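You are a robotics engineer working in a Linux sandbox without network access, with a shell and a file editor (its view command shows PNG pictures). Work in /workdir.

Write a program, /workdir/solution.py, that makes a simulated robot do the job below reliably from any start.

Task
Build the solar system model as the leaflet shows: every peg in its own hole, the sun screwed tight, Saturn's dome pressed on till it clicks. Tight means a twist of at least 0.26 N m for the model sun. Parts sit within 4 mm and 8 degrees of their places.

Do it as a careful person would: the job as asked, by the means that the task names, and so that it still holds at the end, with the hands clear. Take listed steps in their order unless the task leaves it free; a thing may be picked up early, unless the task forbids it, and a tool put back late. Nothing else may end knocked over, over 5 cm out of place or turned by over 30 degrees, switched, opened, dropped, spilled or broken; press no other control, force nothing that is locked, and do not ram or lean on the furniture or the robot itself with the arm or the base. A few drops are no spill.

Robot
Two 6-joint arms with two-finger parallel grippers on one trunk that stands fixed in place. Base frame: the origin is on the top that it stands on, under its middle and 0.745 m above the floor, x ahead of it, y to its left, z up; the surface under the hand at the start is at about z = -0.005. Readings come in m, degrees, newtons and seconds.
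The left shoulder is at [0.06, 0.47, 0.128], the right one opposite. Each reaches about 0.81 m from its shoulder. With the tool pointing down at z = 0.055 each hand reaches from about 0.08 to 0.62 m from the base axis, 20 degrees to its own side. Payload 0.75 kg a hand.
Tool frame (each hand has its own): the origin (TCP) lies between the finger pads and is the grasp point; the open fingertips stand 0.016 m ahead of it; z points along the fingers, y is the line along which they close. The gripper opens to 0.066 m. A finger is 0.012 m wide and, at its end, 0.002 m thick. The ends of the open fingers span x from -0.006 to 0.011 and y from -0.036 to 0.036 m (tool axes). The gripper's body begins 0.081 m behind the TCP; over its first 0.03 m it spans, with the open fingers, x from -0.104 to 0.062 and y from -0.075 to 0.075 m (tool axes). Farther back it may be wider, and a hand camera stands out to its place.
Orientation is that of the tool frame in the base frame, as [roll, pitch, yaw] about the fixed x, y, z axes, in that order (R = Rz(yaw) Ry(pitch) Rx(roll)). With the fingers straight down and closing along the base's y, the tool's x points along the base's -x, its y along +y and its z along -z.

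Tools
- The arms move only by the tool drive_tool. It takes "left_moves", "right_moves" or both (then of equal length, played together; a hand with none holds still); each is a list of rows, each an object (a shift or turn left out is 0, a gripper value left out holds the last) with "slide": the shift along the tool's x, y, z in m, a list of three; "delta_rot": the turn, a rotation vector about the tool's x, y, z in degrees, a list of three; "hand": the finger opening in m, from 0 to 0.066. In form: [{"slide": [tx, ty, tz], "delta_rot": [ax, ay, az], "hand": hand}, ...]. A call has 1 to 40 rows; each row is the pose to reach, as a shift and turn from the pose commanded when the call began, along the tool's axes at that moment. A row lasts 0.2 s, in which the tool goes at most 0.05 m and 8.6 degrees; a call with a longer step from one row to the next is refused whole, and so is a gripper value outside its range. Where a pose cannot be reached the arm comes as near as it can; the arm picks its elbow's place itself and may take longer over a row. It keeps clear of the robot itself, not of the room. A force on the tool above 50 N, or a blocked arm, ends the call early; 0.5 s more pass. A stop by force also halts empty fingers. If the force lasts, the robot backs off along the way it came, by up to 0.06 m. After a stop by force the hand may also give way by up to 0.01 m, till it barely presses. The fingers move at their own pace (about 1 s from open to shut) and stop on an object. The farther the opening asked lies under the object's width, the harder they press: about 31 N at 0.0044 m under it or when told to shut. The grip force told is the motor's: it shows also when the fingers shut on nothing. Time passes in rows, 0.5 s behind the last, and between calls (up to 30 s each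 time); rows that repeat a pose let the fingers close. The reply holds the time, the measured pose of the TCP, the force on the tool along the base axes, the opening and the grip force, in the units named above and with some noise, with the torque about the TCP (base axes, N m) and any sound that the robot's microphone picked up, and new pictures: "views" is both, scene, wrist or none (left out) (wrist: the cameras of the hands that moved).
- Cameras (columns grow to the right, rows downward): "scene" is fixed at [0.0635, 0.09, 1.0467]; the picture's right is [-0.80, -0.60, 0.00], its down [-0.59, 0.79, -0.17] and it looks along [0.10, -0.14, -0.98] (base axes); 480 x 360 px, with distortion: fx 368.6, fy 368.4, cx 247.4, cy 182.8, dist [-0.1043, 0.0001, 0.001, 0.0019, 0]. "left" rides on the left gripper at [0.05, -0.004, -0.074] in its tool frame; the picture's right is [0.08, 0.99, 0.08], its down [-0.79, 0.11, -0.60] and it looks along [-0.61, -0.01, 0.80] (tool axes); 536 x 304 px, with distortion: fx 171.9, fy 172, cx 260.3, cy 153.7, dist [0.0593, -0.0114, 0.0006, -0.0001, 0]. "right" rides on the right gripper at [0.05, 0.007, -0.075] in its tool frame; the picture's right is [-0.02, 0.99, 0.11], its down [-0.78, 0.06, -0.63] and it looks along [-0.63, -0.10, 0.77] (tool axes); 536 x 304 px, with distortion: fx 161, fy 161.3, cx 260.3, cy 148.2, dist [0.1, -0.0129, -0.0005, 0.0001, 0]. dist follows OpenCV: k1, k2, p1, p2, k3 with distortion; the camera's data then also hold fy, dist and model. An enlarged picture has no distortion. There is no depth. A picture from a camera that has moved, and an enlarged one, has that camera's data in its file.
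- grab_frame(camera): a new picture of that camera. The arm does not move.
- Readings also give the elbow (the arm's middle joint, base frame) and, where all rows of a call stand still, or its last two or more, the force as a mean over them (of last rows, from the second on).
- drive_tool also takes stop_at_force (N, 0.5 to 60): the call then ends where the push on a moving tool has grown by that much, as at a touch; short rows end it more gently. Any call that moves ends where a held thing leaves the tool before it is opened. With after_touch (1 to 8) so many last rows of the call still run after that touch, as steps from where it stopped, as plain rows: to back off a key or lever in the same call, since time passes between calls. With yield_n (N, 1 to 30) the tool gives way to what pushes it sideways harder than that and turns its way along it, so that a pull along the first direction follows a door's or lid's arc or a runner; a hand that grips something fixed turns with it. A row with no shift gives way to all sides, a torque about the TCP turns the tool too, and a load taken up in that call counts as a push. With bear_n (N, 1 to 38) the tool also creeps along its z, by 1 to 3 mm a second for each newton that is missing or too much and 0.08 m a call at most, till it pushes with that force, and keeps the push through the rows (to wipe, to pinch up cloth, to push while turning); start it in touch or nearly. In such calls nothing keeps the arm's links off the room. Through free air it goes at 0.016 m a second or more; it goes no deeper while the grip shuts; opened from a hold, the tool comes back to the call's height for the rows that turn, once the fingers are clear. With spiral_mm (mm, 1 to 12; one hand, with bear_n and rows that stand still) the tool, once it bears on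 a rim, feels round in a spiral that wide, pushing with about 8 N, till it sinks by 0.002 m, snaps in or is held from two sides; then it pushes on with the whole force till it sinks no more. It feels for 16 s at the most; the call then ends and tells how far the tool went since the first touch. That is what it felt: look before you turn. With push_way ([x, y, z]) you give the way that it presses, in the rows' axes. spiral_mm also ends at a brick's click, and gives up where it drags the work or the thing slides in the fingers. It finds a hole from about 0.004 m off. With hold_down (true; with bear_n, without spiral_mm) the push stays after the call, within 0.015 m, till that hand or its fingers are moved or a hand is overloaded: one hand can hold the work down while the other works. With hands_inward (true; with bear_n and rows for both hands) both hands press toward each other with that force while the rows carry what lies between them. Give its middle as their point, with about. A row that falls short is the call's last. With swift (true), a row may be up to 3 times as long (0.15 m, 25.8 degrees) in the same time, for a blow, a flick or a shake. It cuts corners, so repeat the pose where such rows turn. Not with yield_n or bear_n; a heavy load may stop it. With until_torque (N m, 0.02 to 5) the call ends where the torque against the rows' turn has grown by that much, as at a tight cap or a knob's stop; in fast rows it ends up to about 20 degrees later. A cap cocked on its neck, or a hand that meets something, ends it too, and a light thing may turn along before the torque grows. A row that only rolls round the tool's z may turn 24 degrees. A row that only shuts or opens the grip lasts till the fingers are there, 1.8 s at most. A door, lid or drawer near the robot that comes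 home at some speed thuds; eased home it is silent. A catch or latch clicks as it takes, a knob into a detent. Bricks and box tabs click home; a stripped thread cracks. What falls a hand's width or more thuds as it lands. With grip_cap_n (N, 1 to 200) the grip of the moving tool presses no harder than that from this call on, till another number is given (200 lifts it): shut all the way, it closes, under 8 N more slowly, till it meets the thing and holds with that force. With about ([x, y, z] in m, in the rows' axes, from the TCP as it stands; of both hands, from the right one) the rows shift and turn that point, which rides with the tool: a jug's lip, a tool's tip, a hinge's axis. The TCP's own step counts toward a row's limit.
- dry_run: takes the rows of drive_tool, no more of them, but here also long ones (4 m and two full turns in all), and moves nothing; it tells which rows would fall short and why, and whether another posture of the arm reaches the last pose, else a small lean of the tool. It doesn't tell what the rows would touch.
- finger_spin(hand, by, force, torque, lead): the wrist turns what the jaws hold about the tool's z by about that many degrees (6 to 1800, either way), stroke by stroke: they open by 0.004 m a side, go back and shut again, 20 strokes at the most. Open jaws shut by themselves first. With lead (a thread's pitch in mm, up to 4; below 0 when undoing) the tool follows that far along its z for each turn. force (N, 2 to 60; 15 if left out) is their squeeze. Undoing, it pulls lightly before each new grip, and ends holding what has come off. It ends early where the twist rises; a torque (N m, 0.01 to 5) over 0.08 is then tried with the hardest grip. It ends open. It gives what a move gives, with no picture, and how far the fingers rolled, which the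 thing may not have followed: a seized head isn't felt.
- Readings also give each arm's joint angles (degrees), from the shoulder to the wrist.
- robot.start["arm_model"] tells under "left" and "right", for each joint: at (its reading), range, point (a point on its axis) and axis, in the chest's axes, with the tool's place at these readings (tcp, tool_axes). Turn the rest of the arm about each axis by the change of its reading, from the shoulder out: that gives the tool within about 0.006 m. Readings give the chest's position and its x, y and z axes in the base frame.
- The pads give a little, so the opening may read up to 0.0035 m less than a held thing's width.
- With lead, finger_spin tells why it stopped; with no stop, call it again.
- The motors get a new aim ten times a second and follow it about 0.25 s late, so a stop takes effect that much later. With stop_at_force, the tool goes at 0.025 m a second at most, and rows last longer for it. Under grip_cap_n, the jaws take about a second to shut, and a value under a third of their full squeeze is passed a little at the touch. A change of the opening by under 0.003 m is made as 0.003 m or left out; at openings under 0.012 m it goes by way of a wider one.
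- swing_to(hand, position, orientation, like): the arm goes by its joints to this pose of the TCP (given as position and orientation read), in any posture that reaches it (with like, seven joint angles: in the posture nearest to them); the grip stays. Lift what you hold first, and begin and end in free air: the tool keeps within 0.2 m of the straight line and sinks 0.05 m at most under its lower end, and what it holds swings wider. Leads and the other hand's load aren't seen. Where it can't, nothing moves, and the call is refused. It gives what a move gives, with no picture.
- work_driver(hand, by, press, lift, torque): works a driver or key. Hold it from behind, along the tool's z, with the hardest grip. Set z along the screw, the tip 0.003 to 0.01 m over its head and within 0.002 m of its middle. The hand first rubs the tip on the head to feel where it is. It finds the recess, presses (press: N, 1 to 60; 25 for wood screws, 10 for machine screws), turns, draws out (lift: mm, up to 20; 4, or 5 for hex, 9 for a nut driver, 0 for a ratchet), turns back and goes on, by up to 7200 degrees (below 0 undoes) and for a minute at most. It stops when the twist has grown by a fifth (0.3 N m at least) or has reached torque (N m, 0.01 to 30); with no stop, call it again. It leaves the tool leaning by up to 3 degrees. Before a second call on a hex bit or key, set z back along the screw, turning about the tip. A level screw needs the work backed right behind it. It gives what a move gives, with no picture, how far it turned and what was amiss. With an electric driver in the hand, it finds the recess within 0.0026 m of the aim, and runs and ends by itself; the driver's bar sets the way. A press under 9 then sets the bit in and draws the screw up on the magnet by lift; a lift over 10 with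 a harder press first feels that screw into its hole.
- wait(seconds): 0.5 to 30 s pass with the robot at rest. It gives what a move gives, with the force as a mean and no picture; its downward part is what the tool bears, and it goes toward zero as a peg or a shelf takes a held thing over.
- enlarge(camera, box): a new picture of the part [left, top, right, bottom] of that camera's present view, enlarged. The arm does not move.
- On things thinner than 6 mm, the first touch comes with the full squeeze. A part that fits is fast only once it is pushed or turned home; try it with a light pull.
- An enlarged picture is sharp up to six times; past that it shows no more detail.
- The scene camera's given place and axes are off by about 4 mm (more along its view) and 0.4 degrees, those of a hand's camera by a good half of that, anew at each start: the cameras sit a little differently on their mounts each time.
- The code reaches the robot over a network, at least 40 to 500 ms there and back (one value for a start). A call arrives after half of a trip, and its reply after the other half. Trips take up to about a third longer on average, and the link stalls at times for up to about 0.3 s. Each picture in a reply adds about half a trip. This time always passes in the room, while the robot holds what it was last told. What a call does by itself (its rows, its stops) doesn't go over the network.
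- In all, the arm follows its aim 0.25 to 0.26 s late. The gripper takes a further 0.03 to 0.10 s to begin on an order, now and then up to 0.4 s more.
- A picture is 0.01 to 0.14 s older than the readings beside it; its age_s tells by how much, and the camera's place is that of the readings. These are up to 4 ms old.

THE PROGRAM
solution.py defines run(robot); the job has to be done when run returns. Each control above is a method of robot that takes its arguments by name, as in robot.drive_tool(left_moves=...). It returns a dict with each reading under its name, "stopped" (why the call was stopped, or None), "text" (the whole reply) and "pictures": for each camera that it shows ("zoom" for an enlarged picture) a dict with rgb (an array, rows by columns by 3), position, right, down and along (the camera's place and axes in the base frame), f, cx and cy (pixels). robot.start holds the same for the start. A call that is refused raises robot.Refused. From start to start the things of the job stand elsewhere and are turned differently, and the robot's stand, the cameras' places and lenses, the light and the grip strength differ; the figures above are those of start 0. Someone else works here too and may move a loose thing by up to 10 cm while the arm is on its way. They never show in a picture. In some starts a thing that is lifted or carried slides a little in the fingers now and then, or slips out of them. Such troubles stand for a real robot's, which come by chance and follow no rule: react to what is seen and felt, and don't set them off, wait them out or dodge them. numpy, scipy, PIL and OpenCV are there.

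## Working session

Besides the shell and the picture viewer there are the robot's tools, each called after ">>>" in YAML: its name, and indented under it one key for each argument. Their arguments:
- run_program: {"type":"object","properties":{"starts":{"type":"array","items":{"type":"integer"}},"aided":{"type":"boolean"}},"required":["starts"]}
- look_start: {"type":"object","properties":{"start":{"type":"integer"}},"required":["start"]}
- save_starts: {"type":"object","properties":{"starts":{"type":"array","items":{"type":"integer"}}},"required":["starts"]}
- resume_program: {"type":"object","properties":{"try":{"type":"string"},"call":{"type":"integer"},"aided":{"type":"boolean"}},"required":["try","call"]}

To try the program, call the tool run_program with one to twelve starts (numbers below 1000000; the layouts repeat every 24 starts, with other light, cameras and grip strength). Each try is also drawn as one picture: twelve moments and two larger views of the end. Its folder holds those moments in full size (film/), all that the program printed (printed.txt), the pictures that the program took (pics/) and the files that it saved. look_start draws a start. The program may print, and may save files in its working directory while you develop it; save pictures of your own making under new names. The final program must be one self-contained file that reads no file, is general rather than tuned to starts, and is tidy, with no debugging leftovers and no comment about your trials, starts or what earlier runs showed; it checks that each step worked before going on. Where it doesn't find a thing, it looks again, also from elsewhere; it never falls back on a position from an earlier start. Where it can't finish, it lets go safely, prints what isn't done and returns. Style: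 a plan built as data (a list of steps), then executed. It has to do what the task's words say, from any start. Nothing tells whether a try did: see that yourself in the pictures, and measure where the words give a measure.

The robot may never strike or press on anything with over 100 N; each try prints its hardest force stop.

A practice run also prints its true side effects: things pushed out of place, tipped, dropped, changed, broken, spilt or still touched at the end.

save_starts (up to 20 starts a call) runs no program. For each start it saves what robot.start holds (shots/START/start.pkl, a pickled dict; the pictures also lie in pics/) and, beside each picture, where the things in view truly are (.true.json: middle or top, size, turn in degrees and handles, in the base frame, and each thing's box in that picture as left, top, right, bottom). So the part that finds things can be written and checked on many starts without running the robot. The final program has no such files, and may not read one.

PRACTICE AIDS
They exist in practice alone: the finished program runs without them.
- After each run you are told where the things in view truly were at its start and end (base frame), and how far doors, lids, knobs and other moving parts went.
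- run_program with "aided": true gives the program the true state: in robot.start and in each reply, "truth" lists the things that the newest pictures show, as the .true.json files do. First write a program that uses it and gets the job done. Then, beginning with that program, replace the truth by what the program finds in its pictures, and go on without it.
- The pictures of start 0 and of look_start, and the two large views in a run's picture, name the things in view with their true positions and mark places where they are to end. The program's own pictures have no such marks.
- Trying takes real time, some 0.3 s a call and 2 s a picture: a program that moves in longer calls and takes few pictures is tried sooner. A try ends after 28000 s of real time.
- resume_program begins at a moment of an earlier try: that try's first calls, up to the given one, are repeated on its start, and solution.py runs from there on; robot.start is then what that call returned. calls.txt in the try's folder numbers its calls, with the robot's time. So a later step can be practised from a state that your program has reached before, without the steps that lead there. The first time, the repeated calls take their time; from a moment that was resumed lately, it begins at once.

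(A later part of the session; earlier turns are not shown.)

```bash
cd /workdir && cat src/25_parts.py; cat dev/mk.sh; cat dev/st.py; ls dev
```

```text
# ------------------------------------------------------------------ the loose parts

def spread_directions(n):
    z, azimuth = np.linspace(1, -.85, n), np.arange(n) * np.pi * (3 - 5 ** .5)
    return np.c_[np.sqrt(1 - z * z)[:, None] * np.c_[np.cos(azimuth), np.sin(azimuth)], z]


DIRECTIONS = spread_directions(5000)


class Part:
    """One part: its ball's centre and its upward axis.  What lies under floor is hidden."""

    def __init__(self, name, scale, centre, axis=UP, floor=-np.inf):
        shape = SHAPES[name]
        self.name, self.scale, self.centre, self.axis = name, scale, centre, axis
        self.radius, self.floor = scale * shape.radius, floor
        self.span, self.rods = scale * np.array(shape.span), scale * np.array(shape.rods)
        self.prints = [(scale * r, scale * height, step) for r, height, step in shape.prints]
        self.length, self.top = -self.rods[:, 1].min(), max(self.span[1], self.rods[:, 2].max())
        self.match = self.support = 0.

    def at(self, centre, axis=UP, floor=-np.inf):
        return Part(self.name, self.scale, centre, axis, floor)

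    def moved(self, shift, R=np.eye(3)):
        return self.at(shift + R @ self.centre, R @ self.axis)

    @property
    def foot(self):
        return self.centre - self.length * self.axis

    @property
    def tilt(self):
        return angle_between(self.axis, UP)

    @property
    def lying_tilt(self):
        return np.arccos((self.radius - self.rods[0, 0]) / self.length)

    @property
    def least_height(self):
        """How near its centre can come to the ground."""
        return min(self.radius, self.length, self.top)

    def bounds(self, margin=.004):
        corners = np.r_[np.eye(3), -np.eye(3)]
        return np.r_[self.centre + (1.2 * self.radius + margin) * corners,
                     self.foot + (self.rods[0, 0] + margin) * corners]

    def contains(self, X):
        height = (X - self.centre) @ self.axis
        far2 = dot(X - self.centre, X - self.centre)
        inside = (far2 < (self.radius - 1e-4) ** 2) & (self.span[0] < height) & (height < self.span[1])
        for radius, bottom, top in self.rods:
            inside |= (far2 - height ** 2 < (radius - 1e-4) ** 2) & (bottom < height) & (height < top)
        return inside

    def outline(self, view, rods, prints):
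        """The edges that this view would show: points, the directions across them, and steps."""
        sight = self.centre - view.C
        round_sight = circle(48) @ tip_over(UP, sight).T
        sine = min(self.radius / norm(sight), .9)
        X = self.radius * (np.sqrt(1 - sine ** 2) * round_sight - sine * unit(sight))
        exists = (self.span[0] < X @ self.axis) & (X @ self.axis < self.span[1]) | (not rods)
        lines = [(X[exists], np.cross(sight, round_sight)[exists], 0)]
        circles = list(self.prints) if prints else []
        for radius, bottom, top in self.rods if rods else []:
            circles += [(radius, height, 0) for height in {bottom, top or bottom}]
            side = np.cross(self.axis, sight)
            sine = min(radius / norm(side), 1)
            heights = np.arange(bottom + .001, top, .002)[:, None]
            for way in (1, -1):
                spoke = way * np.sqrt(1 - sine ** 2) * unit(side) + sine * np.cross(self.axis, unit(side))
                lines.append((heights * self.axis + radius * spoke, way * self.axis + 0 * heights, 0))
        spokes = circle(48) @ tip_over(UP, self.axis).T
        for radius, height, step in circles:
            some = spokes[::3 if radius < .01 else 1]
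            lines.append((height * self.axis + radius * some, np.cross(some, self.axis), step))
        X, T, steps = (np.concatenate(column) for column in
                       zip(*[(self.centre + X, T, np.full(len(X), step)) for X, T, step in lines]))
        rays = unit(X - view.C)
        hidden = self.contains(X - np.geomspace(.0007, .07, 22)[:, None, None] * rays).any(0)
        grazing = (steps != 0) & (self.span[1] > 0) & (dot(unit(X - self.centre), rays) > -.35)
        seen = view.shows(X) & ~hidden & ~grazing & (X[:, 2] > self.floor)
        return X[seen], unit(np.cross(T, rays))[seen], steps[seen]

    def edge_offsets(self, view, reach, rods=True):
        """Outline points, their normals, pixels per metre and how far off the edges lie (or nan)."""
        X, N, steps = self.outline(view, rods, prints=rods and (reach <= .002 or self.name != 'dome'))
        if len(X) == 0:
            return X, N, X[:, 0], X[:, 0]
        uv = view.pixel(X)
        n = (view.pixel(X + 1e-4 * N) - uv) / 1e-4
        zoom, n = norm(n, axis=1), unit(n)
        span, gap = np.maximum(zoom * reach, 2.5), np.maximum(.8, zoom * .00015)[:, None, None]
        line = uv[:, None] + (np.linspace(-1, 1, 25) * span[:, None])[..., None] * n[:, None]
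        along = n[:, None, ::-1] * [1.5, -1.5]
        a, b = (sum((sample(view.rgb, line + gap * (way * n[:, None] + k * along)) + 10.) ** 2
                    for k in (-1, 0, 1)) for way in (1, -1))
        slope = (a - b) / a.mean(1, keepdims=True) ** .75
        response = np.where(steps[:, None] == 0, norm(slope, axis=-1),
                            np.maximum(0, .6 * steps[:, None] * slope.sum(-1)))
        response *= 1 - .5 * np.linspace(-1, 1, 25) ** 2
        at, place, ok = peak(response)
        ok &= response[at] > .5 + 2 * np.percentile(response, 15, axis=1)
        return X, N, zoom, np.where(ok, place * span, np.nan)

    def offset_to(self, other):
        return np.r_[other.centre - self.centre, np.cross(self.axis, other.axis)]

    def fit(self, views, reaches=(.003, .0015, .001), rods=True, slack=.2, expected=None):
        """Move the part onto its edges in these views; match becomes the share that is found.

        Beside the pose, the unknowns are how thick the ball and the rods look and each view's aim.
        """
        for reach in reaches:
            rows, errors = [], []
            for i, view in enumerate(views):
                X, N, zoom, error = self.edge_offsets(view, reach, rods)
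                on_ball = norm(X - self.centre, axis=1) < 1.05 * self.radius
                J = np.c_[N, np.cross(X - self.centre, N), on_ball, ~on_ball, np.zeros((len(X), 2 * len(views)))]
                J[:, 8 + 2 * i:10 + 2 * i] = N @ view.M[:, :2] * norm(self.centre - view.C)
                weight = np.minimum(1, (2500 / zoom) ** .5)
                rows.append(J * (zoom * weight)[:, None])
                errors.append(error * weight)
            error = np.concatenate(errors + [[]])
            found = np.isfinite(error)
            if found.sum() < 12:
                self.match, self.support = 0., -np.inf
                return self
            back = np.r_[self.offset_to(expected or self), np.zeros(2 + 2 * len(views))]
            prior = np.repeat([np.hypot(.0006 if expected else .005, norm(back[:3])),
                               np.hypot(slack, norm(back[3:]) / 2), .00007, .0004], [3, 3, 2, 2 * len(views)])
            x, left, _ = robust_step(np.concatenate(rows)[found], error[found], prior, .35, 3000 * reach, back)
            self.centre, self.axis = self.centre + x[:3], rot(x[3:6]) @ self.axis
        self.match = (abs(left) < max(.6, 35 * self.radius)).sum() / (len(error) + 10)
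        self.support = (self.match - .5) * (len(error) + 10)
        return self

    def proof(self, view, rods=True):
        """How much of the outline parts two colours, with a warm one inside the rods."""
        X, N, zoom, error = self.edge_offsets(view, .0007, rods)
        if self.match == 0 or len(X) == 0:
            return -np.inf
        outer, inner = np.sqrt(sample(view.rgb, view.pixel(np.array([X + .0012 * N, X - .0012 * N]))) + 10.)
        proof = np.minimum(norm(outer - inner, axis=1) / 1.5, 1) * (abs(error) < .4 + .00015 * zoom)
        cold = (inner[:, 2] > inner[:, 0]) & (norm(X - self.centre, axis=1) > 1.05 * self.radius)
        return np.sum(np.where(cold, -1, proof - .2))

    def refit(self, view, slack):
        """The best fit in one view near this pose; slack is how far the axis is likely to be off."""
        def best_of(poses, rods):
            tries = [self.at(*pose, self.floor).fit([view], (.002, .001, .0007), rods, slack, self) for pose in poses]
            return max(tries, key=lambda part: (part.support if self.prints else part.proof(view, rods))
                       - 2 * np.log(1 + (norm(part.foot - self.foot) / .002) ** 2))

        shifts = np.concatenate([.003 * n * circle(5 * n + 1) for n in range(4)])
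        poses = [(self.centre + shift, self.axis) for shift in shifts @ tip_over(UP, self.centre - view.C).T]
        poses += [(self.centre + slip * self.axis, self.axis) for slip in np.arange(-.01, .011, .004)]
        best = best_of(poses, self.name in SATURN + ('jupiter',))
        for spread in [50, 25] if slack > .01 else []:
            axes = unit(best.axis + spread * shifts @ tip_over(UP, best.axis).T)
            best, poses = best_of(poses + [(best.centre, axis) for axis in axes], True), poses[:1]
        return best

    def likely_axes(self, views, count=6):
        """The axes for which both sides of the peg or collar would lie on edges."""
        radius = self.rods[0, 0]
        heights = np.linspace(self.radius + .001, self.length - .002, 5)[:, None, None]
        score = 0
        for view in views:
            sight = self.centre - view.C
            side = unit(np.cross(DIRECTIONS, sight))
            for way in (1, -1):
                X = self.centre - heights * DIRECTIONS + way * radius * side
                a, b = (np.sqrt(sample(view.rgb, view.pixel(X + step * side)) + 10.)
                        for step in (-.0015, .0015))
                beside = angle_between(X - view.C, sight) > (self.radius + .002) / norm(sight)
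                score += ((np.minimum(norm(a - b, axis=-1), 2) - 1) * (beside & view.shows(X))).sum(0)
        axes = []
        for _ in range(count):
            axes.append(DIRECTIONS[np.argmax(score)])
            score = np.where(DIRECTIONS @ axes[-1] > .98, -np.inf, score)
        return axes

    def recognise(self, views):
        """Fit a part of which only the rough place is known."""
        views = best_views(views, self.centre, self.radius)
        tries = [self.at(self.centre, self.axis, self.floor).fit(views, (.001, .001))]
        if self.name in SATURN:
            tries.append(self.at(self.centre).fit(views, (.004, .0025, .0015), slack=.001).fit(views, (.001, .001)))
        if self.length > self.radius:
            ball = self.at(self.centre).fit(views, (.004, .002, .001), rods=False)
            if ball.match > (.25 if self.name == 'bowl' else .42):
                tries += [self.at(ball.centre, axis).fit(views) for axis in [UP] + ball.likely_axes(views)]
        return max(tries, key=lambda part: part.support)

    def colour_error(self, views):
        """How far the ball's hue lies from its usual one."""
        spots = self.centre + self.radius * np.r_[.35 * circle(8), .7 * circle(12)]
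        seen = [sample(v.rgb, v.pixel(spots[None]))[0][v.shows(spots)] + 1.
                for v in best_views(views, self.centre, self.radius)]
        hues = unit(np.concatenate(seen + [np.zeros((1, 3))]))
        return norm(np.median(hues, axis=0) - SHAPES[self.name].colour)


def best_views(views, centre, radius, count=6):
    """The pictures, from different places, that show most of a ball there."""
    points = centre + radius * np.r_[np.eye(3), -np.eye(3)]
    rated = [(v.shows(points).mean() ** 2 * v.f ** .3 / norm(centre - v.C), v)
             for v in views if v.inside(v.pixel(centre))]
    chosen = []
    for rating, view in sorted(rated, key=lambda pair: -pair[0]):
        if rating > 0 and all(norm(view.C - other.C) > .01 for other in chosen):
            chosen.append(view)
    return chosen[:count]


class EdgeVotes:
    """Proposes places for round things: each edge votes for the centres that would explain it."""

    def __init__(self, views):
        rows = []
        for view in views:
            rays, across = (e @ view.M.T.astype('f4') for e in view.edges)
            steep = rays[:, 2] < -.45
            width = view.edges[0][:, 2] ** 1.5 / view.f
            rows.append(np.c_[view.C + 0 * rays, rays, across, width][steep].astype('f4'))
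        rows = np.concatenate(rows).T.copy()
        self.eye, self.ray, self.across, self.width = rows[:3], rows[3:6], rows[6:9], rows[9]
        self.level = unit((self.across[:2]).T).T
        self.sector = (np.arctan2(self.level[1], self.level[0]) * 4 / np.pi + 8).astype('i4')

    def places(self, radius, height, is_ball, count):
        cell = .001 + radius / 10
        corner, shape = np.array([[-.05], [-.6]], 'f4'), (int(.75 / cell), int(1.2 / cell))
        votes = np.zeros((*shape, 8))
        for way in (1, -1):
            out = np.float32(way * radius) * (self.across if is_ball else np.r_[self.level, 0 * self.level[:1]])
            far = (np.float32(height) - self.eye[2] - out[2]) / self.ray[2]
            i, j = ((self.eye[:2] + out[:2] + far * self.ray[:2] - corner) / np.float32(cell)).astype('i4')
            ok = (i > 0) & (j > 0) & (i < shape[0]) & (j < shape[1])
            index = (i * shape[1] + j) * 8 + (self.sector + 2 * way) % 8
            votes += np.bincount(index[ok], (far * self.width)[ok], votes.size).reshape(votes.shape)
        votes = cv2.GaussianBlur(votes.astype('f4'), (3, 3), .7) / np.float32(radius)
        score = np.log(votes + .03).mean(2) - .5 * np.log(cv2.blur(votes, (9, 9)) + .03).mean(2)
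        tops = np.argwhere(score == cv2.dilate(score, np.ones((7, 7))))
        tops = tops[np.argsort(-score[tops[:, 0], tops[:, 1]])[:count]]
        return [(score[i, j], np.r_[corner[:, 0] + cell * np.add([i, j], .5), height]) for i, j in tops]


def find_parts(names, views, disc, possible, hints=()):
    """The named parts that show in the views at possible places; hints are poses to try as well."""
    votes, found = EdgeVotes(views), []

    def consider(guess):
        if possible(guess) and guess.colour_error(views) < .28:
            guess = guess.recognise(views)
            if guess.match > .4:
                found.append((guess.match - guess.colour_error(views), guess))

    for hint in hints:
        consider(hint)
    for name in names:
        part, tried = Part(name, disc.scale, None), []
        low = disc.world([0, 0, TABLE_LEVEL])[2] + part.least_height
        high = disc.origin[2] + max(part.length - .018, part.least_height)
        kinds = {'ring': [False], 'bowl': [False, True]}.get(name, [True])
        places = [place for height in np.arange(high, low - .002, -.003) for is_ball in kinds
                  for place in votes.places(part.radius, height, is_ball, 30)]
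        for _, centre in sorted(places, key=lambda place: -place[0]):
            sure = any(rating > .6 and other.name == name for rating, other in found)
            if len(tried) > (30 if sure else 100):
                break
            if all(norm(centre - other) > .008 for other in tried) and possible(part.at(centre)):
                tried.append(centre)
                consider(part.at(centre))
    parts = {}
    for rating, part in sorted(found, key=lambda pair: -pair[0]):
        free = all(norm(part.centre - p.centre) > max(part.radius, p.radius) for p in parts.values())
        if rating > .3 and free and part.name not in parts and possible(part):
            parts[part.name] = part
    return parts
#!/bin/sh
cd /workdir; cat src/*.py "$@" dev/harness.py > solution.py; python3 -c "import ast;ast.parse(open('solution.py').read())"
import sys,re,glob,numpy as np
np.set_printoptions(precision=2,suppress=True)
E={}
for f in sorted(glob.glob('/workdir/runs/'+sys.argv[1]+'*/dbg.txt')):
    o=[f.split('/')[-2][9:]]
    for l in open(f):
        last=l; l=l.split('] ',1)[-1].strip()
        if l.startswith('MOVE'):
            w=l.split(); o.append(w[1][:3]+('>'+w[3][:3] if w[3]!=w[1] else '')+(f'({float(w[6]):.0f})' if float(w[6])>6 else '')+':')
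        elif l.startswith('in '): o[-1]+='x'
        elif l.startswith('TROUBLE'): o.append('!')
        elif l.startswith('tight') and l.split()[1]!='0': o.append('T'+l.split()[1])
        elif l.startswith('press ') and 'snap' in l: o.append('snap'+l.split()[1])
        elif l.startswith('down'):
            n=[float(x) for x in re.findall(r'-?\d+\.?\d*',l)]; E.setdefault(n[0],[]).append(n[1:4])
    print(*o,last.split(']')[0])
if len(sys.argv)>2:
  for g in (18,13,8,3,15,10,5,0): e=np.array(E[g]); print(g,len(e),e.mean(0),e.std(0),abs(e).max(0))
__pycache__
cache.py
cases.py
d.sh
det.sh
ed.py
harness.py
joints.py
mk.sh
plot.py
replay.py
resume.txt
sets.py
show.py
sol018.py
src018
st.py
truths.pkl
tw.py
views.py
z.py
```

>>> run_program:
  starts: [78,79,84,85,86,88,89,90,91,92,94,95]

```text
start 78: the program ran to its end; ended at 1060 s after 800 calls; force stops 0; side effects: none; picture: runs/021_start78/film.png
truly, at the start (base frame, m): model mercury middle [0.314, 0.333, 0.028], turned -44.0 degrees; model venus middle [0.428, 0.205, 0.03], turned 8.0 degrees; model earth middle [0.169, -0.114, 0.025], turned -104.0 degrees; model mars middle [0.207, -0.259, 0.029], turned -157.0 degrees; model jupiter middle [0.399, 0.37, 0.032], turned -66.0 degrees; saturn bowl middle [0.308, -0.117, 0.032], turned -30.0 degrees; model uranus middle [0.178, 0.186, 0.028], turned -39.0 degrees; model neptune middle [0.445, 0.305, 0.033], turned 55.0 degrees; model moon middle [0.233, 0.378, 0.021], turned -30.0 degrees; saturn ring middle [0.307, -0.231, 0.016], turned -81.0 degrees; model sun middle [0.453, -0.157, 0.023], turned -14.0 degrees; saturn dome middle [0.39, -0.234, 0.026], turned -93.0 degrees; orbit disc middle [0.324, 0.031, 0.018], turned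 -93.0 degrees; cream work board middle [0.324, 0.031, 0.009], turned -93.0 degrees; solar system leaflet middle [0.597, 0.026, 0.129], turned -92.0 degrees; pink t-shirt middle [0.333, -0.444, 0.028], its own corners (two of the hem, then the upper outer ends) [[0.334, -0.524, -0.002], [0.328, -0.451, -0.002], [0.433, -0.4, -0.003], [0.253, -0.496, -0.003]], the middle of its top edge [0.359, -0.362, 0.001], 20% lying open
truly, at the end (base frame, m): model mercury middle [0.284, 0.047, 0.033], turned 68.0 degrees; model venus middle [0.296, -0.015, 0.035], turned 121.0 degrees; model earth middle [0.308, 0.089, 0.036], turned -81.0 degrees; model mars middle [0.257, 0.009, 0.034], turned 104.0 degrees; model jupiter middle [0.381, 0.088, 0.043], turned 129.0 degrees; saturn bowl middle [0.385, -0.036, 0.037], turned -49.0 degrees; model uranus middle [0.312, -0.066, 0.038], turned 83.0 degrees; model neptune middle [0.429, 0.033, 0.038], turned -61.0 degrees; model moon middle [0.273, 0.103, 0.032], turned 178.0 degrees; saturn ring middle [0.385, -0.036, 0.058], turned -137.0 degrees; model sun middle [0.326, 0.03, 0.051], turned -144.0 degrees; saturn dome middle [0.385, -0.036, 0.07], turned -58.0 degrees; pink t-shirt middle [0.333, -0.444, 0.028], its own corners (two of the hem, then the upper outer ends) [[0.334, -0.524, -0.002], [0.328, -0.451, -0.002], [0.433, -0.4, -0.003], [0.253, -0.496, -0.003]], the middle of its top edge [0.359, -0.362, 0.001], 20% lying open
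The model is built.

start 79: the program ran to its end; ended at 1068 s after 821 calls; force stops 0; side effects: none; picture: runs/021_start79/film.png
truly, at the start (base frame, m): model mercury middle [0.153, -0.342, 0.018], turned -121.0 degrees; model venus middle [0.418, 0.139, 0.027], turned -25.0 degrees; model earth middle [0.249, -0.21, 0.027], turned 59.0 degrees; model mars middle [0.478, 0.186, 0.02], turned 101.0 degrees; model jupiter middle [0.346, 0.245, 0.035], turned -100.0 degrees; saturn bowl middle [0.311, -0.233, 0.028], turned -124.0 degrees; model uranus middle [0.267, 0.136, 0.03], turned 18.0 degrees; model neptune middle [0.431, 0.224, 0.029], turned 74.0 degrees; model moon middle [0.252, 0.235, 0.023], turned 0.0 degrees; saturn ring middle [0.302, -0.337, 0.012], turned -99.0 degrees; model sun middle [0.442, -0.235, 0.019], turned -13.0 degrees; saturn dome middle [0.386, -0.34, 0.022], turned -92.0 degrees; orbit disc middle [0.315, -0.07, 0.014], turned -92.0 degrees; cream work board middle [0.315, -0.07, 0.005], turned -92.0 degrees; solar system leaflet middle [0.584, -0.136, 0.125], turned -92.0 degrees; pink t-shirt middle [0.33, -0.545, 0.024], its own corners (two of the hem, then the upper outer ends) [[0.333, -0.625, -0.006], [0.326, -0.552, -0.007], [0.43, -0.499, -0.007], [0.252, -0.598, -0.007]], the middle of its top edge [0.356, -0.462, -0.003], 20% lying open
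truly, at the end (base frame, m): model mercury middle [0.273, -0.057, 0.029], turned -48.0 degrees; model venus middle [0.286, -0.12, 0.032], turned -25.0 degrees; model earth middle [0.295, -0.014, 0.032], turned 68.0 degrees; model mars middle [0.246, -0.097, 0.03], turned 54.0 degrees; model jupiter middle [0.37, -0.013, 0.04], turned -58.0 degrees; saturn bowl middle [0.377, -0.139, 0.033], turned -103.0 degrees; model uranus middle [0.303, -0.172, 0.035], turned 49.0 degrees; model neptune middle [0.42, -0.068, 0.034], turned 94.0 degrees; model moon middle [0.259, -0.001, 0.028], turned -125.0 degrees; saturn ring middle [0.377, -0.14, 0.055], turned 98.0 degrees; model sun middle [0.315, -0.074, 0.048], turned 98.0 degrees; saturn dome middle [0.377, -0.139, 0.067], turned 153.0 degrees; pink t-shirt middle [0.33, -0.545, 0.024], its own corners (two of the hem, then the upper outer ends) [[0.333, -0.625, -0.006], [0.326, -0.552, -0.007], [0.43, -0.499, -0.007], [0.252, -0.598, -0.007]], the middle of its top edge [0.356, -0.462, -0.003], 20% lying open; orbit disc middle [0.315, -0.074, 0.014], turned -92.0 degrees
Trouble: the bowl is not where it was
The model is built.

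start 84: the program ran to its end; ended at 1002 s after 837 calls; force stops 0; side effects: none; picture: runs/021_start84/film.png
truly, at the start (base frame, m): model mercury middle [0.186, -0.103, 0.021], turned 162.0 degrees; model venus middle [0.377, 0.411, 0.004], turned -4.0 degrees; model earth middle [0.185, 0.026, 0.024], turned 52.0 degrees; model mars middle [0.425, 0.231, 0.028], turned -131.0 degrees; model jupiter middle [0.428, 0.357, 0.037], turned 45.0 degrees; saturn bowl middle [0.351, -0.085, 0.031], turned -58.0 degrees; model uranus middle [0.179, 0.192, 0.027], turned -156.0 degrees; model neptune middle [0.351, 0.366, 0.032], turned -153.0 degrees; model moon middle [0.201, 0.328, 0.026], turned -67.0 degrees; saturn ring middle [0.34, -0.196, 0.015], turned 88.0 degrees; model sun middle [0.431, -0.081, 0.023], turned 128.0 degrees; saturn dome middle [0.422, -0.192, 0.025], turned -88.0 degrees; orbit disc middle [0.335, 0.064, 0.017], turned -88.0 degrees; cream work board middle [0.335, 0.064, 0.008], turned -88.0 degrees; solar system leaflet middle [0.606, 0.071, 0.128], turned -86.0 degrees; pink t-shirt middle [0.384, -0.409, 0.028], its own corners (two of the hem, then the upper outer ends) [[0.392, -0.488, -0.003], [0.38, -0.417, -0.003], [0.48, -0.356, -0.003], [0.309, -0.467, -0.003]], the middle of its top edge [0.403, -0.325, 0.001], 20% lying open
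truly, at the end (base frame, m): model mercury middle [0.293, 0.078, 0.032], turned -142.0 degrees; model venus middle [0.31, 0.018, 0.034], turned -108.0 degrees; model earth middle [0.312, 0.121, 0.035], turned 66.0 degrees; model mars middle [0.269, 0.038, 0.033], turned -113.0 degrees; model jupiter middle [0.384, 0.127, 0.042], turned 7.0 degrees; saturn bowl middle [0.399, 0.005, 0.036], turned -56.0 degrees; model uranus middle [0.33, -0.03, 0.037], turned -20.0 degrees; model neptune middle [0.436, 0.077, 0.037], turned 34.0 degrees; model moon middle [0.276, 0.132, 0.031], turned 51.0 degrees; saturn ring middle [0.399, 0.005, 0.057], turned 27.0 degrees; model sun middle [0.335, 0.064, 0.05], turned 39.0 degrees; saturn dome middle [0.399, 0.005, 0.069], turned -111.0 degrees; pink t-shirt middle [0.384, -0.409, 0.028], its own corners (two of the hem, then the upper outer ends) [[0.392, -0.488, -0.003], [0.38, -0.417, -0.003], [0.48, -0.356, -0.003], [0.309, -0.467, -0.003]], the middle of its top edge [0.403, -0.325, 0.001], 20% lying open; cream work board middle [0.335, 0.064, 0.008], turned -88.0 degrees; orbit disc middle [0.335, 0.064, 0.017], turned -88.0 degrees
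Trouble: the sun sits badly in the fingers
The model is built.

start 85: the program ran to its end; ended at 1057 s after 814 calls; force stops 0; side effects: none; picture: runs/021_start85/film.png
truly, at the start (base frame, m): model mercury middle [0.119, -0.354, 0.02], turned 151.0 degrees; model venus middle [0.464, 0.138, 0.023], turned -107.0 degrees; model earth middle [0.137, -0.174, 0.023], turned 103.0 degrees; model mars middle [0.366, 0.26, 0.022], turned 167.0 degrees; model jupiter middle [0.356, 0.133, 0.036], turned 107.0 degrees; saturn bowl middle [0.276, -0.248, 0.03], turned -102.0 degrees; model uranus middle [0.166, 0.137, 0.026], turned 76.0 degrees; model neptune middle [0.444, 0.215, 0.031], turned -35.0 degrees; model moon middle [0.136, 0.255, 0.02], turned -45.0 degrees; saturn ring middle [0.269, -0.325, 0.014], turned 81.0 degrees; model sun middle [0.342, -0.199, 0.022], turned 99.0 degrees; saturn dome middle [0.35, -0.333, 0.024], turned -96.0 degrees; orbit disc middle [0.3, -0.068, 0.016], turned -96.0 degrees; cream work board middle [0.3, -0.068, 0.008], turned -96.0 degrees; solar system leaflet middle [0.563, -0.095, 0.128], turned -96.0 degrees; pink t-shirt middle [0.281, -0.543, 0.027], its own corners (two of the hem, then the upper outer ends) [[0.278, -0.622, -0.004], [0.277, -0.55, -0.004], [0.384, -0.504, -0.004], [0.199, -0.59, -0.004]], the middle of its top edge [0.312, -0.462, 0.0], 20% lying open
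truly, at the end (base frame, m): model mercury middle [0.259, -0.05, 0.031], turned -97.0 degrees; model venus middle [0.267, -0.112, 0.033], turned -114.0 degrees; model earth middle [0.284, -0.01, 0.034], turned -124.0 degrees; model mars middle [0.23, -0.086, 0.032], turned 66.0 degrees; model jupiter middle [0.357, -0.015, 0.041], turned 135.0 degrees; saturn bowl middle [0.353, -0.138, 0.035], turned 63.0 degrees; model uranus middle [0.28, -0.163, 0.036], turned 104.0 degrees; model neptune middle [0.401, -0.072, 0.036], turned -136.0 degrees; saturn ring middle [0.354, -0.138, 0.056], turned -91.0 degrees; model sun middle [0.299, -0.07, 0.049], turned 20.0 degrees; saturn dome middle [0.354, -0.138, 0.068], turned 148.0 degrees; pink t-shirt middle [0.281, -0.543, 0.027], its own corners (two of the hem, then the upper outer ends) [[0.278, -0.622, -0.004], [0.277, -0.55, -0.004], [0.384, -0.504, -0.004], [0.199, -0.59, -0.004]], the middle of its top edge [0.312, -0.462, 0.0], 20% lying open; orbit disc middle [0.299, -0.07, 0.016], turned -96.0 degrees
The model is built.

start 86: the program ran to its end; ended at 939 s after 756 calls; force stops 0; side effects: none; picture: runs/021_start86/film.png
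truly, at the start (base frame, m): model mercury middle [0.207, -0.096, 0.03], turned 138.0 degrees; model venus middle [0.192, -0.225, 0.032], turned -135.0 degrees; model earth middle [0.327, 0.307, 0.033], turned 47.0 degrees; model mars middle [0.404, 0.387, 0.025], turned -163.0 degrees; model jupiter middle [0.472, 0.298, 0.04], turned 166.0 degrees; saturn bowl middle [0.358, -0.103, 0.034], turned 169.0 degrees; model uranus middle [0.359, 0.205, 0.036], turned -91.0 degrees; model neptune middle [0.255, 0.273, 0.035], turned -2.0 degrees; model moon middle [0.144, 0.354, 0.023], turned -121.0 degrees; saturn ring middle [0.318, -0.215, 0.018], turned -75.0 degrees; model sun middle [0.485, -0.115, 0.02], turned -7.0 degrees; saturn dome middle [0.4, -0.22, 0.028], turned -93.0 degrees; orbit disc middle [0.339, 0.047, 0.02], turned -93.0 degrees; cream work board middle [0.339, 0.047, 0.011], turned -93.0 degrees; solar system leaflet middle [0.608, -0.012, 0.131], turned -94.0 degrees; pink t-shirt middle [0.34, -0.429, 0.03], its own corners (two of the hem, then the upper outer ends) [[0.34, -0.508, 0.0], [0.336, -0.435, 0.0], [0.441, -0.385, 0.0], [0.26, -0.479, 0.0]], the middle of its top edge [0.368, -0.346, 0.003], 20% lying open
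truly, at the end (base frame, m): model mercury middle [0.295, 0.07, 0.035], turned -172.0 degrees; model venus middle [0.306, 0.007, 0.037], turned 123.0 degrees; model earth middle [0.318, 0.111, 0.038], turned 118.0 degrees; model mars middle [0.267, 0.031, 0.036], turned 127.0 degrees; model jupiter middle [0.392, 0.111, 0.045], turned 84.0 degrees; saturn bowl middle [0.395, -0.015, 0.039], turned 173.0 degrees; model uranus middle [0.321, -0.044, 0.04], turned -19.0 degrees; model neptune middle [0.439, 0.054, 0.04], turned 44.0 degrees; model moon middle [0.283, 0.126, 0.034], turned -130.0 degrees; saturn ring middle [0.395, -0.015, 0.06], turned -135.0 degrees; model sun middle [0.336, 0.052, 0.054], turned -9.0 degrees; saturn dome middle [0.395, -0.015, 0.073], turned -154.0 degrees; pink t-shirt middle [0.34, -0.429, 0.03], its own corners (two of the hem, then the upper outer ends) [[0.34, -0.508, 0.0], [0.336, -0.435, 0.0], [0.441, -0.385, 0.0], [0.26, -0.479, 0.0]], the middle of its top edge [0.368, -0.346, 0.003], 20% lying open
The model is built.

start 88: the program ran to its end; ended at 1077 s after 810 calls; force stops 0; side effects: none; picture: runs/021_start88/film.png
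truly, at the start (base frame, m): model mercury middle [0.23, -0.269, 0.025], turned -75.0 degrees; model venus middle [0.471, 0.098, 0.021], turned -96.0 degrees; model earth middle [0.13, -0.074, 0.022], turned 161.0 degrees; model mars middle [0.382, 0.311, 0.02], turned -162.0 degrees; model jupiter middle [0.324, 0.105, 0.035], turned 102.0 degrees; saturn bowl middle [0.335, -0.208, 0.029], turned -23.0 degrees; model uranus middle [0.184, 0.102, 0.024], turned -86.0 degrees; model neptune middle [0.451, 0.284, 0.024], turned -179.0 degrees; model moon middle [0.197, 0.31, 0.018], turned 54.0 degrees; saturn ring middle [0.327, -0.319, 0.013], turned -109.0 degrees; model sun middle [0.439, -0.283, 0.021], turned -75.0 degrees; saturn dome middle [0.409, -0.319, 0.023], turned -90.0 degrees; orbit disc middle [0.331, -0.06, 0.015], turned -90.0 degrees; cream work board middle [0.331, -0.06, 0.006], turned -90.0 degrees; solar system leaflet middle [0.596, -0.06, 0.126], turned -90.0 degrees; pink t-shirt middle [0.363, -0.535, 0.026], its own corners (two of the hem, then the upper outer ends) [[0.368, -0.614, -0.005], [0.359, -0.542, -0.005], [0.461, -0.486, -0.005], [0.286, -0.59, -0.005]], the middle of its top edge [0.385, -0.451, -0.001], 20% lying open
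truly, at the end (base frame, m): model mercury middle [0.288, -0.048, 0.03], turned 117.0 degrees; model venus middle [0.303, -0.109, 0.032], turned -106.0 degrees; model earth middle [0.309, -0.005, 0.033], turned -2.0 degrees; model mars middle [0.263, -0.087, 0.031], turned 96.0 degrees; model jupiter middle [0.381, -0.002, 0.04], turned 136.0 degrees; saturn bowl middle [0.391, -0.124, 0.034], turned -26.0 degrees; model uranus middle [0.322, -0.157, 0.035], turned -58.0 degrees; model neptune middle [0.431, -0.054, 0.035], turned -151.0 degrees; saturn ring middle [0.391, -0.125, 0.054], turned -152.0 degrees; model sun middle [0.33, -0.063, 0.048], turned 87.0 degrees; saturn dome middle [0.391, -0.124, 0.067], turned -109.0 degrees; pink t-shirt middle [0.363, -0.535, 0.026], its own corners (two of the hem, then the upper outer ends) [[0.368, -0.614, -0.005], [0.359, -0.542, -0.005], [0.461, -0.486, -0.005], [0.286, -0.59, -0.005]], the middle of its top edge [0.385, -0.451, -0.001], 20% lying open; orbit disc middle [0.33, -0.063, 0.015], turned -90.0 degrees
The model is built.

start 89: the program ran to its end; ended at 962 s after 834 calls; force stops 0; side effects: none; picture: runs/021_start89/film.png
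truly, at the start (base frame, m): model mercury middle [0.143, -0.001, 0.019], turned -111.0 degrees; model venus middle [0.426, 0.328, 0.027], turned 54.0 degrees; model earth middle [0.24, -0.093, 0.028], turned -37.0 degrees; model mars middle [0.419, 0.436, 0.02], turned -34.0 degrees; model jupiter middle [0.26, 0.421, 0.029], turned -22.0 degrees; saturn bowl middle [0.365, -0.121, 0.029], turned 112.0 degrees; model uranus middle [0.099, 0.075, 0.025], turned 27.0 degrees; model neptune middle [0.336, 0.33, 0.03], turned 124.0 degrees; model moon middle [0.107, 0.345, 0.019], turned -99.0 degrees; saturn ring middle [0.345, -0.178, 0.013], turned 106.0 degrees; model sun middle [0.415, -0.067, 0.029], turned -111.0 degrees; saturn dome middle [0.426, -0.169, 0.023], turned -84.0 degrees; orbit disc middle [0.321, 0.081, 0.015], turned -84.0 degrees; cream work board middle [0.321, 0.081, 0.006], turned -84.0 degrees; solar system leaflet middle [0.584, 0.11, 0.127], turned -84.0 degrees; pink t-shirt middle [0.403, -0.387, 0.026], its own corners (two of the hem, then the upper outer ends) [[0.417, -0.466, -0.005], [0.4, -0.395, -0.005], [0.496, -0.328, -0.005], [0.333, -0.45, -0.005]], the middle of its top edge [0.416, -0.302, -0.001], 20% lying open
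truly, at the end (base frame, m): model mercury middle [0.276, 0.096, 0.03], turned -50.0 degrees; model venus middle [0.298, 0.036, 0.032], turned 160.0 degrees; model earth middle [0.292, 0.14, 0.033], turned -15.0 degrees; model mars middle [0.255, 0.054, 0.031], turned -96.0 degrees; model jupiter middle [0.364, 0.151, 0.04], turned 31.0 degrees; saturn bowl middle [0.387, 0.03, 0.034], turned 89.0 degrees; model uranus middle [0.32, -0.011, 0.035], turned 159.0 degrees; model neptune middle [0.419, 0.104, 0.035], turned 134.0 degrees; model moon middle [0.256, 0.148, 0.029], turned 64.0 degrees; saturn ring middle [0.387, 0.029, 0.055], turned 54.0 degrees; model sun middle [0.319, 0.085, 0.048], turned -79.0 degrees; saturn dome middle [0.387, 0.03, 0.067], turned -131.0 degrees; pink t-shirt middle [0.403, -0.387, 0.026], its own corners (two of the hem, then the upper outer ends) [[0.417, -0.466, -0.005], [0.4, -0.395, -0.005], [0.496, -0.328, -0.005], [0.333, -0.45, -0.005]], the middle of its top edge [0.416, -0.302, -0.001], 20% lying open; orbit disc middle [0.319, 0.085, 0.015], turned -84.0 degrees; cream work board middle [0.321, 0.082, 0.006], turned -84.0 degrees
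Trouble: the jupiter is not where it was
The model is built.

start 90: the program ran to its end; ended at 898 s after 754 calls; force stops 0; side effects: none; picture: runs/021_start90/film.png
truly, at the start (base frame, m): model mercury middle [0.304, -0.309, 0.017], turned -99.0 degrees; model venus middle [0.351, 0.224, 0.025], turned 101.0 degrees; model earth middle [0.218, -0.152, 0.026], turned -152.0 degrees; model mars middle [0.434, 0.236, 0.024], turned 42.0 degrees; model jupiter middle [0.457, 0.328, 0.033], turned -178.0 degrees; saturn bowl middle [0.352, -0.127, 0.027], turned -73.0 degrees; model uranus middle [0.276, 0.273, 0.029], turned 104.0 degrees; model neptune middle [0.305, 0.346, 0.028], turned 164.0 degrees; model moon middle [0.173, 0.351, 0.017], turned -141.0 degrees; saturn ring middle [0.337, -0.211, 0.011], turned 78.0 degrees; model sun middle [0.429, -0.063, 0.019], turned 71.0 degrees; saturn dome middle [0.419, -0.208, 0.021], turned -88.0 degrees; orbit disc middle [0.333, 0.049, 0.013], turned -88.0 degrees; cream work board middle [0.333, 0.049, 0.004], turned -88.0 degrees; solar system leaflet middle [0.598, 0.028, 0.125], turned -86.0 degrees; pink t-shirt middle [0.38, -0.424, 0.024], its own corners (two of the hem, then the upper outer ends) [[0.387, -0.503, -0.007], [0.376, -0.432, -0.007], [0.477, -0.372, -0.007], [0.305, -0.482, -0.007]], the middle of its top edge [0.399, -0.34, -0.003], 20% lying open
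truly, at the end (base frame, m): model mercury middle [0.292, 0.064, 0.028], turned 140.0 degrees; model venus middle [0.309, 0.003, 0.03], turned -111.0 degrees; model earth middle [0.312, 0.107, 0.031], turned -100.0 degrees; model mars middle [0.268, 0.024, 0.029], turned 83.0 degrees; model jupiter middle [0.384, 0.112, 0.038], turned 107.0 degrees; saturn bowl middle [0.397, -0.011, 0.032], turned -101.0 degrees; model uranus middle [0.328, -0.046, 0.033], turned 12.0 degrees; model neptune middle [0.436, 0.06, 0.033], turned 9.0 degrees; model moon middle [0.276, 0.118, 0.027], turned 106.0 degrees; saturn ring middle [0.397, -0.01, 0.053], turned 13.0 degrees; model sun middle [0.334, 0.049, 0.046], turned 15.0 degrees; saturn dome middle [0.397, -0.011, 0.065], turned -134.0 degrees; pink t-shirt middle [0.38, -0.424, 0.024], its own corners (two of the hem, then the upper outer ends) [[0.387, -0.503, -0.007], [0.376, -0.432, -0.007], [0.477, -0.372, -0.007], [0.305, -0.482, -0.007]], the middle of its top edge [0.399, -0.34, -0.003], 20% lying open
The model is built.

start 91: the program ran to its end; ended at 1262 s after 931 calls; force stops 0; side effects: none; picture: runs/021_start91/film.png
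truly, at the start (base frame, m): model mercury middle [0.11, -0.16, 0.017], turned -153.0 degrees; model venus middle [0.371, 0.227, 0.025], turned -121.0 degrees; model earth middle [0.158, -0.173, 0.026], turned 46.0 degrees; model mars middle [0.296, 0.287, 0.018], turned -167.0 degrees; model jupiter middle [0.322, 0.125, 0.033], turned -100.0 degrees; saturn bowl middle [0.339, -0.224, 0.027], turned -23.0 degrees; model uranus middle [0.192, 0.141, 0.028], turned 36.0 degrees; model neptune middle [0.474, 0.229, 0.022], turned 55.0 degrees; model moon middle [0.147, 0.303, 0.017], turned -100.0 degrees; saturn ring middle [0.273, -0.317, 0.011], turned 102.0 degrees; model sun middle [0.414, -0.244, 0.018], turned 23.0 degrees; saturn dome middle [0.354, -0.322, 0.021], turned -94.0 degrees; orbit disc middle [0.294, -0.058, 0.013], turned -94.0 degrees; cream work board middle [0.294, -0.058, 0.004], turned -94.0 degrees; solar system leaflet middle [0.564, -0.092, 0.125], turned -95.0 degrees; pink t-shirt middle [0.294, -0.534, 0.024], its own corners (two of the hem, then the upper outer ends) [[0.294, -0.613, -0.007], [0.29, -0.541, -0.007], [0.395, -0.491, -0.007], [0.214, -0.584, -0.007]], the middle of its top edge [0.322, -0.452, -0.003], 20% lying open
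truly, at the end (base frame, m): model mercury middle [0.11, -0.16, 0.017], turned -153.0 degrees; model venus middle [0.371, 0.227, 0.025], turned -121.0 degrees; model earth middle [0.158, -0.173, 0.026], turned 46.0 degrees; model mars middle [0.296, 0.287, 0.018], turned -167.0 degrees; model jupiter middle [0.322, 0.126, 0.033], turned -100.0 degrees; saturn bowl middle [0.339, -0.224, 0.027], turned -23.0 degrees; model uranus middle [0.192, 0.142, 0.028], turned 36.0 degrees; model neptune middle [0.474, 0.229, 0.022], turned 55.0 degrees; model moon middle [0.147, 0.303, 0.017], turned -100.0 degrees; saturn ring middle [0.273, -0.317, 0.011], turned 102.0 degrees; model sun middle [0.286, -0.048, 0.053], turned -52.0 degrees; saturn dome middle [0.354, -0.322, 0.021], turned -94.0 degrees; pink t-shirt middle [0.294, -0.534, 0.024], its own corners (two of the hem, then the upper outer ends) [[0.294, -0.613, -0.007], [0.29, -0.541, -0.007], [0.395, -0.491, -0.007], [0.214, -0.584, -0.007]], the middle of its top edge [0.322, -0.452, -0.003], 20% lying open
Trouble: the sun slipped out of the fingers
Trouble: the sun is nowhere to be seen
Trouble: the sun is nowhere to be seen
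Trouble: the sun is nowhere to be seen
Trouble: the sun is nowhere to be seen
Not done: fit sun, screw sun, fit venus, fit mercury, fit mars, fit moon, fit earth, fit neptune, fit uranus, fit jupiter, fit bowl, fit ring, fit dome, click dome, review model

start 92: the program ran to its end; ended at 1282 s after 1048 calls; force stops 0; side effects: none; picture: runs/021_start92/film.png
truly, at the start (base frame, m): model mercury middle [0.146, -0.134, 0.023], turned 55.0 degrees; model venus middle [0.402, 0.386, 0.025], turned -3.0 degrees; model earth middle [0.215, -0.277, 0.026], turned -28.0 degrees; model mars middle [0.477, 0.286, 0.03], turned -13.0 degrees; model jupiter middle [0.366, -0.09, 0.038], turned 50.0 degrees; saturn bowl middle [0.325, 0.344, 0.033], turned 1.0 degrees; model uranus middle [0.172, 0.156, 0.028], turned -171.0 degrees; model neptune middle [0.485, 0.186, 0.034], turned 84.0 degrees; saturn ring middle [0.337, -0.191, 0.017], turned 87.0 degrees; model sun middle [0.429, -0.105, 0.033], turned 154.0 degrees; saturn dome middle [0.415, -0.195, 0.027], turned -93.0 degrees; orbit disc middle [0.353, 0.059, 0.019], turned -93.0 degrees; cream work board middle [0.353, 0.059, 0.011], turned -93.0 degrees; solar system leaflet middle [0.599, 0.114, 0.131], turned -93.0 degrees; pink t-shirt middle [0.362, -0.417, 0.031], its own corners (two of the hem, then the upper outer ends) [[0.363, -0.496, 0.0], [0.357, -0.424, 0.0], [0.462, -0.372, 0.0], [0.282, -0.468, 0.0]], the middle of its top edge [0.388, -0.334, 0.004], 20% lying open
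truly, at the end (base frame, m): model mercury middle [0.313, 0.077, 0.033], turned 107.0 degrees; model venus middle [0.325, 0.017, 0.036], turned -18.0 degrees; model earth middle [0.334, 0.117, 0.036], turned 85.0 degrees; model mars middle [0.287, 0.04, 0.035], turned 30.0 degrees; model jupiter middle [0.405, 0.117, 0.043], turned 0.0 degrees; saturn bowl middle [0.409, -0.002, 0.037], turned 56.0 degrees; model uranus middle [0.34, -0.031, 0.039], turned -41.0 degrees; model neptune middle [0.451, 0.064, 0.038], turned 29.0 degrees; saturn ring middle [0.409, -0.002, 0.057], turned 5.0 degrees; model sun middle [0.352, 0.06, 0.051], turned -147.0 degrees; saturn dome middle [0.409, -0.002, 0.069], turned -111.0 degrees; pink t-shirt middle [0.362, -0.417, 0.031], its own corners (two of the hem, then the upper outer ends) [[0.363, -0.496, 0.0], [0.357, -0.424, 0.0], [0.462, -0.372, 0.0], [0.282, -0.468, 0.0]], the middle of its top edge [0.388, -0.334, 0.004], 20% lying open; cream work board middle [0.353, 0.061, 0.011], turned -93.0 degrees; orbit disc middle [0.352, 0.06, 0.019], turned -93.0 degrees
Trouble: the earth did not show from nearby
Trouble: the bowl is not where it was
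The model is built.

start 94: the program ran to its end; ended at 1143 s after 910 calls; force stops 0; side effects: none; picture: runs/021_start94/film.png
truly, at the start (base frame, m): model mercury middle [0.251, 0.273, 0.027], turned -38.0 degrees; model venus middle [0.296, 0.261, 0.029], turned 169.0 degrees; model earth middle [0.158, -0.073, 0.024], turned -112.0 degrees; model mars middle [0.211, -0.215, 0.028], turned -84.0 degrees; model jupiter middle [0.42, 0.211, 0.037], turned -167.0 degrees; saturn bowl middle [0.319, -0.218, 0.031], turned -71.0 degrees; model uranus middle [0.145, 0.058, 0.026], turned 74.0 degrees; model neptune middle [0.317, 0.211, 0.032], turned 35.0 degrees; model moon middle [0.153, 0.233, 0.026], turned -15.0 degrees; saturn ring middle [0.326, -0.295, 0.015], turned 103.0 degrees; model sun middle [0.408, -0.231, 0.031], turned -118.0 degrees; saturn dome middle [0.408, -0.288, 0.025], turned -85.0 degrees; orbit disc middle [0.308, -0.034, 0.016], turned -85.0 degrees; cream work board middle [0.308, -0.034, 0.008], turned -85.0 degrees; pink t-shirt middle [0.38, -0.504, 0.027], its own corners (two of the hem, then the upper outer ends) [[0.392, -0.582, -0.003], [0.377, -0.511, -0.004], [0.474, -0.446, -0.004], [0.308, -0.565, -0.004]], the middle of its top edge [0.395, -0.419, 0.0], 20% lying open; solar system leaflet middle [0.56, -0.016, 0.128], turned -86.0 degrees
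truly, at the end (base frame, m): model mercury middle [0.273, -0.019, 0.031], turned 111.0 degrees; model venus middle [0.294, -0.079, 0.034], turned -143.0 degrees; model earth middle [0.29, 0.026, 0.035], turned -85.0 degrees; model mars middle [0.251, -0.06, 0.033], turned 0.0 degrees; model jupiter middle [0.363, 0.036, 0.042], turned 143.0 degrees; model uranus middle [0.316, -0.126, 0.037], turned 83.0 degrees; model neptune middle [0.418, -0.013, 0.036], turned 87.0 degrees; model moon middle [0.254, 0.035, 0.031], turned 115.0 degrees; saturn ring middle [0.384, -0.087, 0.056], turned -67.0 degrees; model sun middle [0.316, -0.03, 0.05], turned -156.0 degrees; saturn dome middle [0.384, -0.087, 0.069], turned -90.0 degrees; pink t-shirt middle [0.38, -0.504, 0.027], its own corners (two of the hem, then the upper outer ends) [[0.392, -0.582, -0.003], [0.377, -0.511, -0.004], [0.474, -0.446, -0.004], [0.308, -0.565, -0.004]], the middle of its top edge [0.395, -0.419, 0.0], 20% lying open
Trouble: the sun does not go into its place
The model is built.

start 95: the program ran to its end; ended at 947 s after 791 calls; force stops 0; side effects: none; picture: runs/021_start95/film.png
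truly, at the start (base frame, m): model mercury middle [0.196, -0.334, 0.029], turned 117.0 degrees; model venus middle [0.346, 0.139, 0.032], turned 30.0 degrees; model earth middle [0.161, -0.271, 0.027], turned -109.0 degrees; model mars middle [0.408, 0.154, 0.031], turned 56.0 degrees; model jupiter middle [0.245, 0.331, 0.034], turned -99.0 degrees; saturn bowl middle [0.305, -0.215, 0.034], turned -108.0 degrees; model uranus middle [0.307, 0.24, 0.035], turned 92.0 degrees; model neptune middle [0.197, 0.177, 0.035], turned -63.0 degrees; model moon middle [0.168, 0.238, 0.029], turned 35.0 degrees; saturn ring middle [0.308, -0.293, 0.017], turned 86.0 degrees; model sun middle [0.42, -0.198, 0.026], turned 83.0 degrees; saturn dome middle [0.391, -0.29, 0.028], turned -88.0 degrees; orbit disc middle [0.303, -0.028, 0.019], turned -88.0 degrees; cream work board middle [0.303, -0.028, 0.01], turned -88.0 degrees; solar system leaflet middle [0.565, 0.08, 0.13], turned -89.0 degrees; pink t-shirt middle [0.351, -0.501, 0.029], its own corners (two of the hem, then the upper outer ends) [[0.359, -0.58, -0.001], [0.347, -0.509, -0.001], [0.448, -0.449, -0.001], [0.276, -0.559, -0.001]], the middle of its top edge [0.37, -0.417, 0.003], 20% lying open
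truly, at the end (base frame, m): model mercury middle [0.26, -0.016, 0.034], turned -177.0 degrees; model venus middle [0.277, -0.077, 0.037], turned 73.0 degrees; model earth middle [0.279, 0.029, 0.038], turned -164.0 degrees; model mars middle [0.235, -0.057, 0.036], turned 22.0 degrees; model jupiter middle [0.353, 0.035, 0.045], turned 93.0 degrees; saturn bowl middle [0.368, -0.091, 0.039], turned -139.0 degrees; model uranus middle [0.297, -0.127, 0.04], turned 0.0 degrees; model neptune middle [0.406, -0.017, 0.04], turned -4.0 degrees; model moon middle [0.243, 0.039, 0.034], turned 155.0 degrees; saturn ring middle [0.367, -0.091, 0.06], turned 32.0 degrees; model sun middle [0.302, -0.03, 0.053], turned 167.0 degrees; saturn dome middle [0.368, -0.091, 0.072], turned -111.0 degrees; pink t-shirt middle [0.351, -0.501, 0.029], its own corners (two of the hem, then the upper outer ends) [[0.359, -0.58, -0.001], [0.347, -0.509, -0.001], [0.448, -0.449, -0.001], [0.276, -0.559, -0.001]], the middle of its top edge [0.37, -0.417, 0.003], 20% lying open
The model is built.
```

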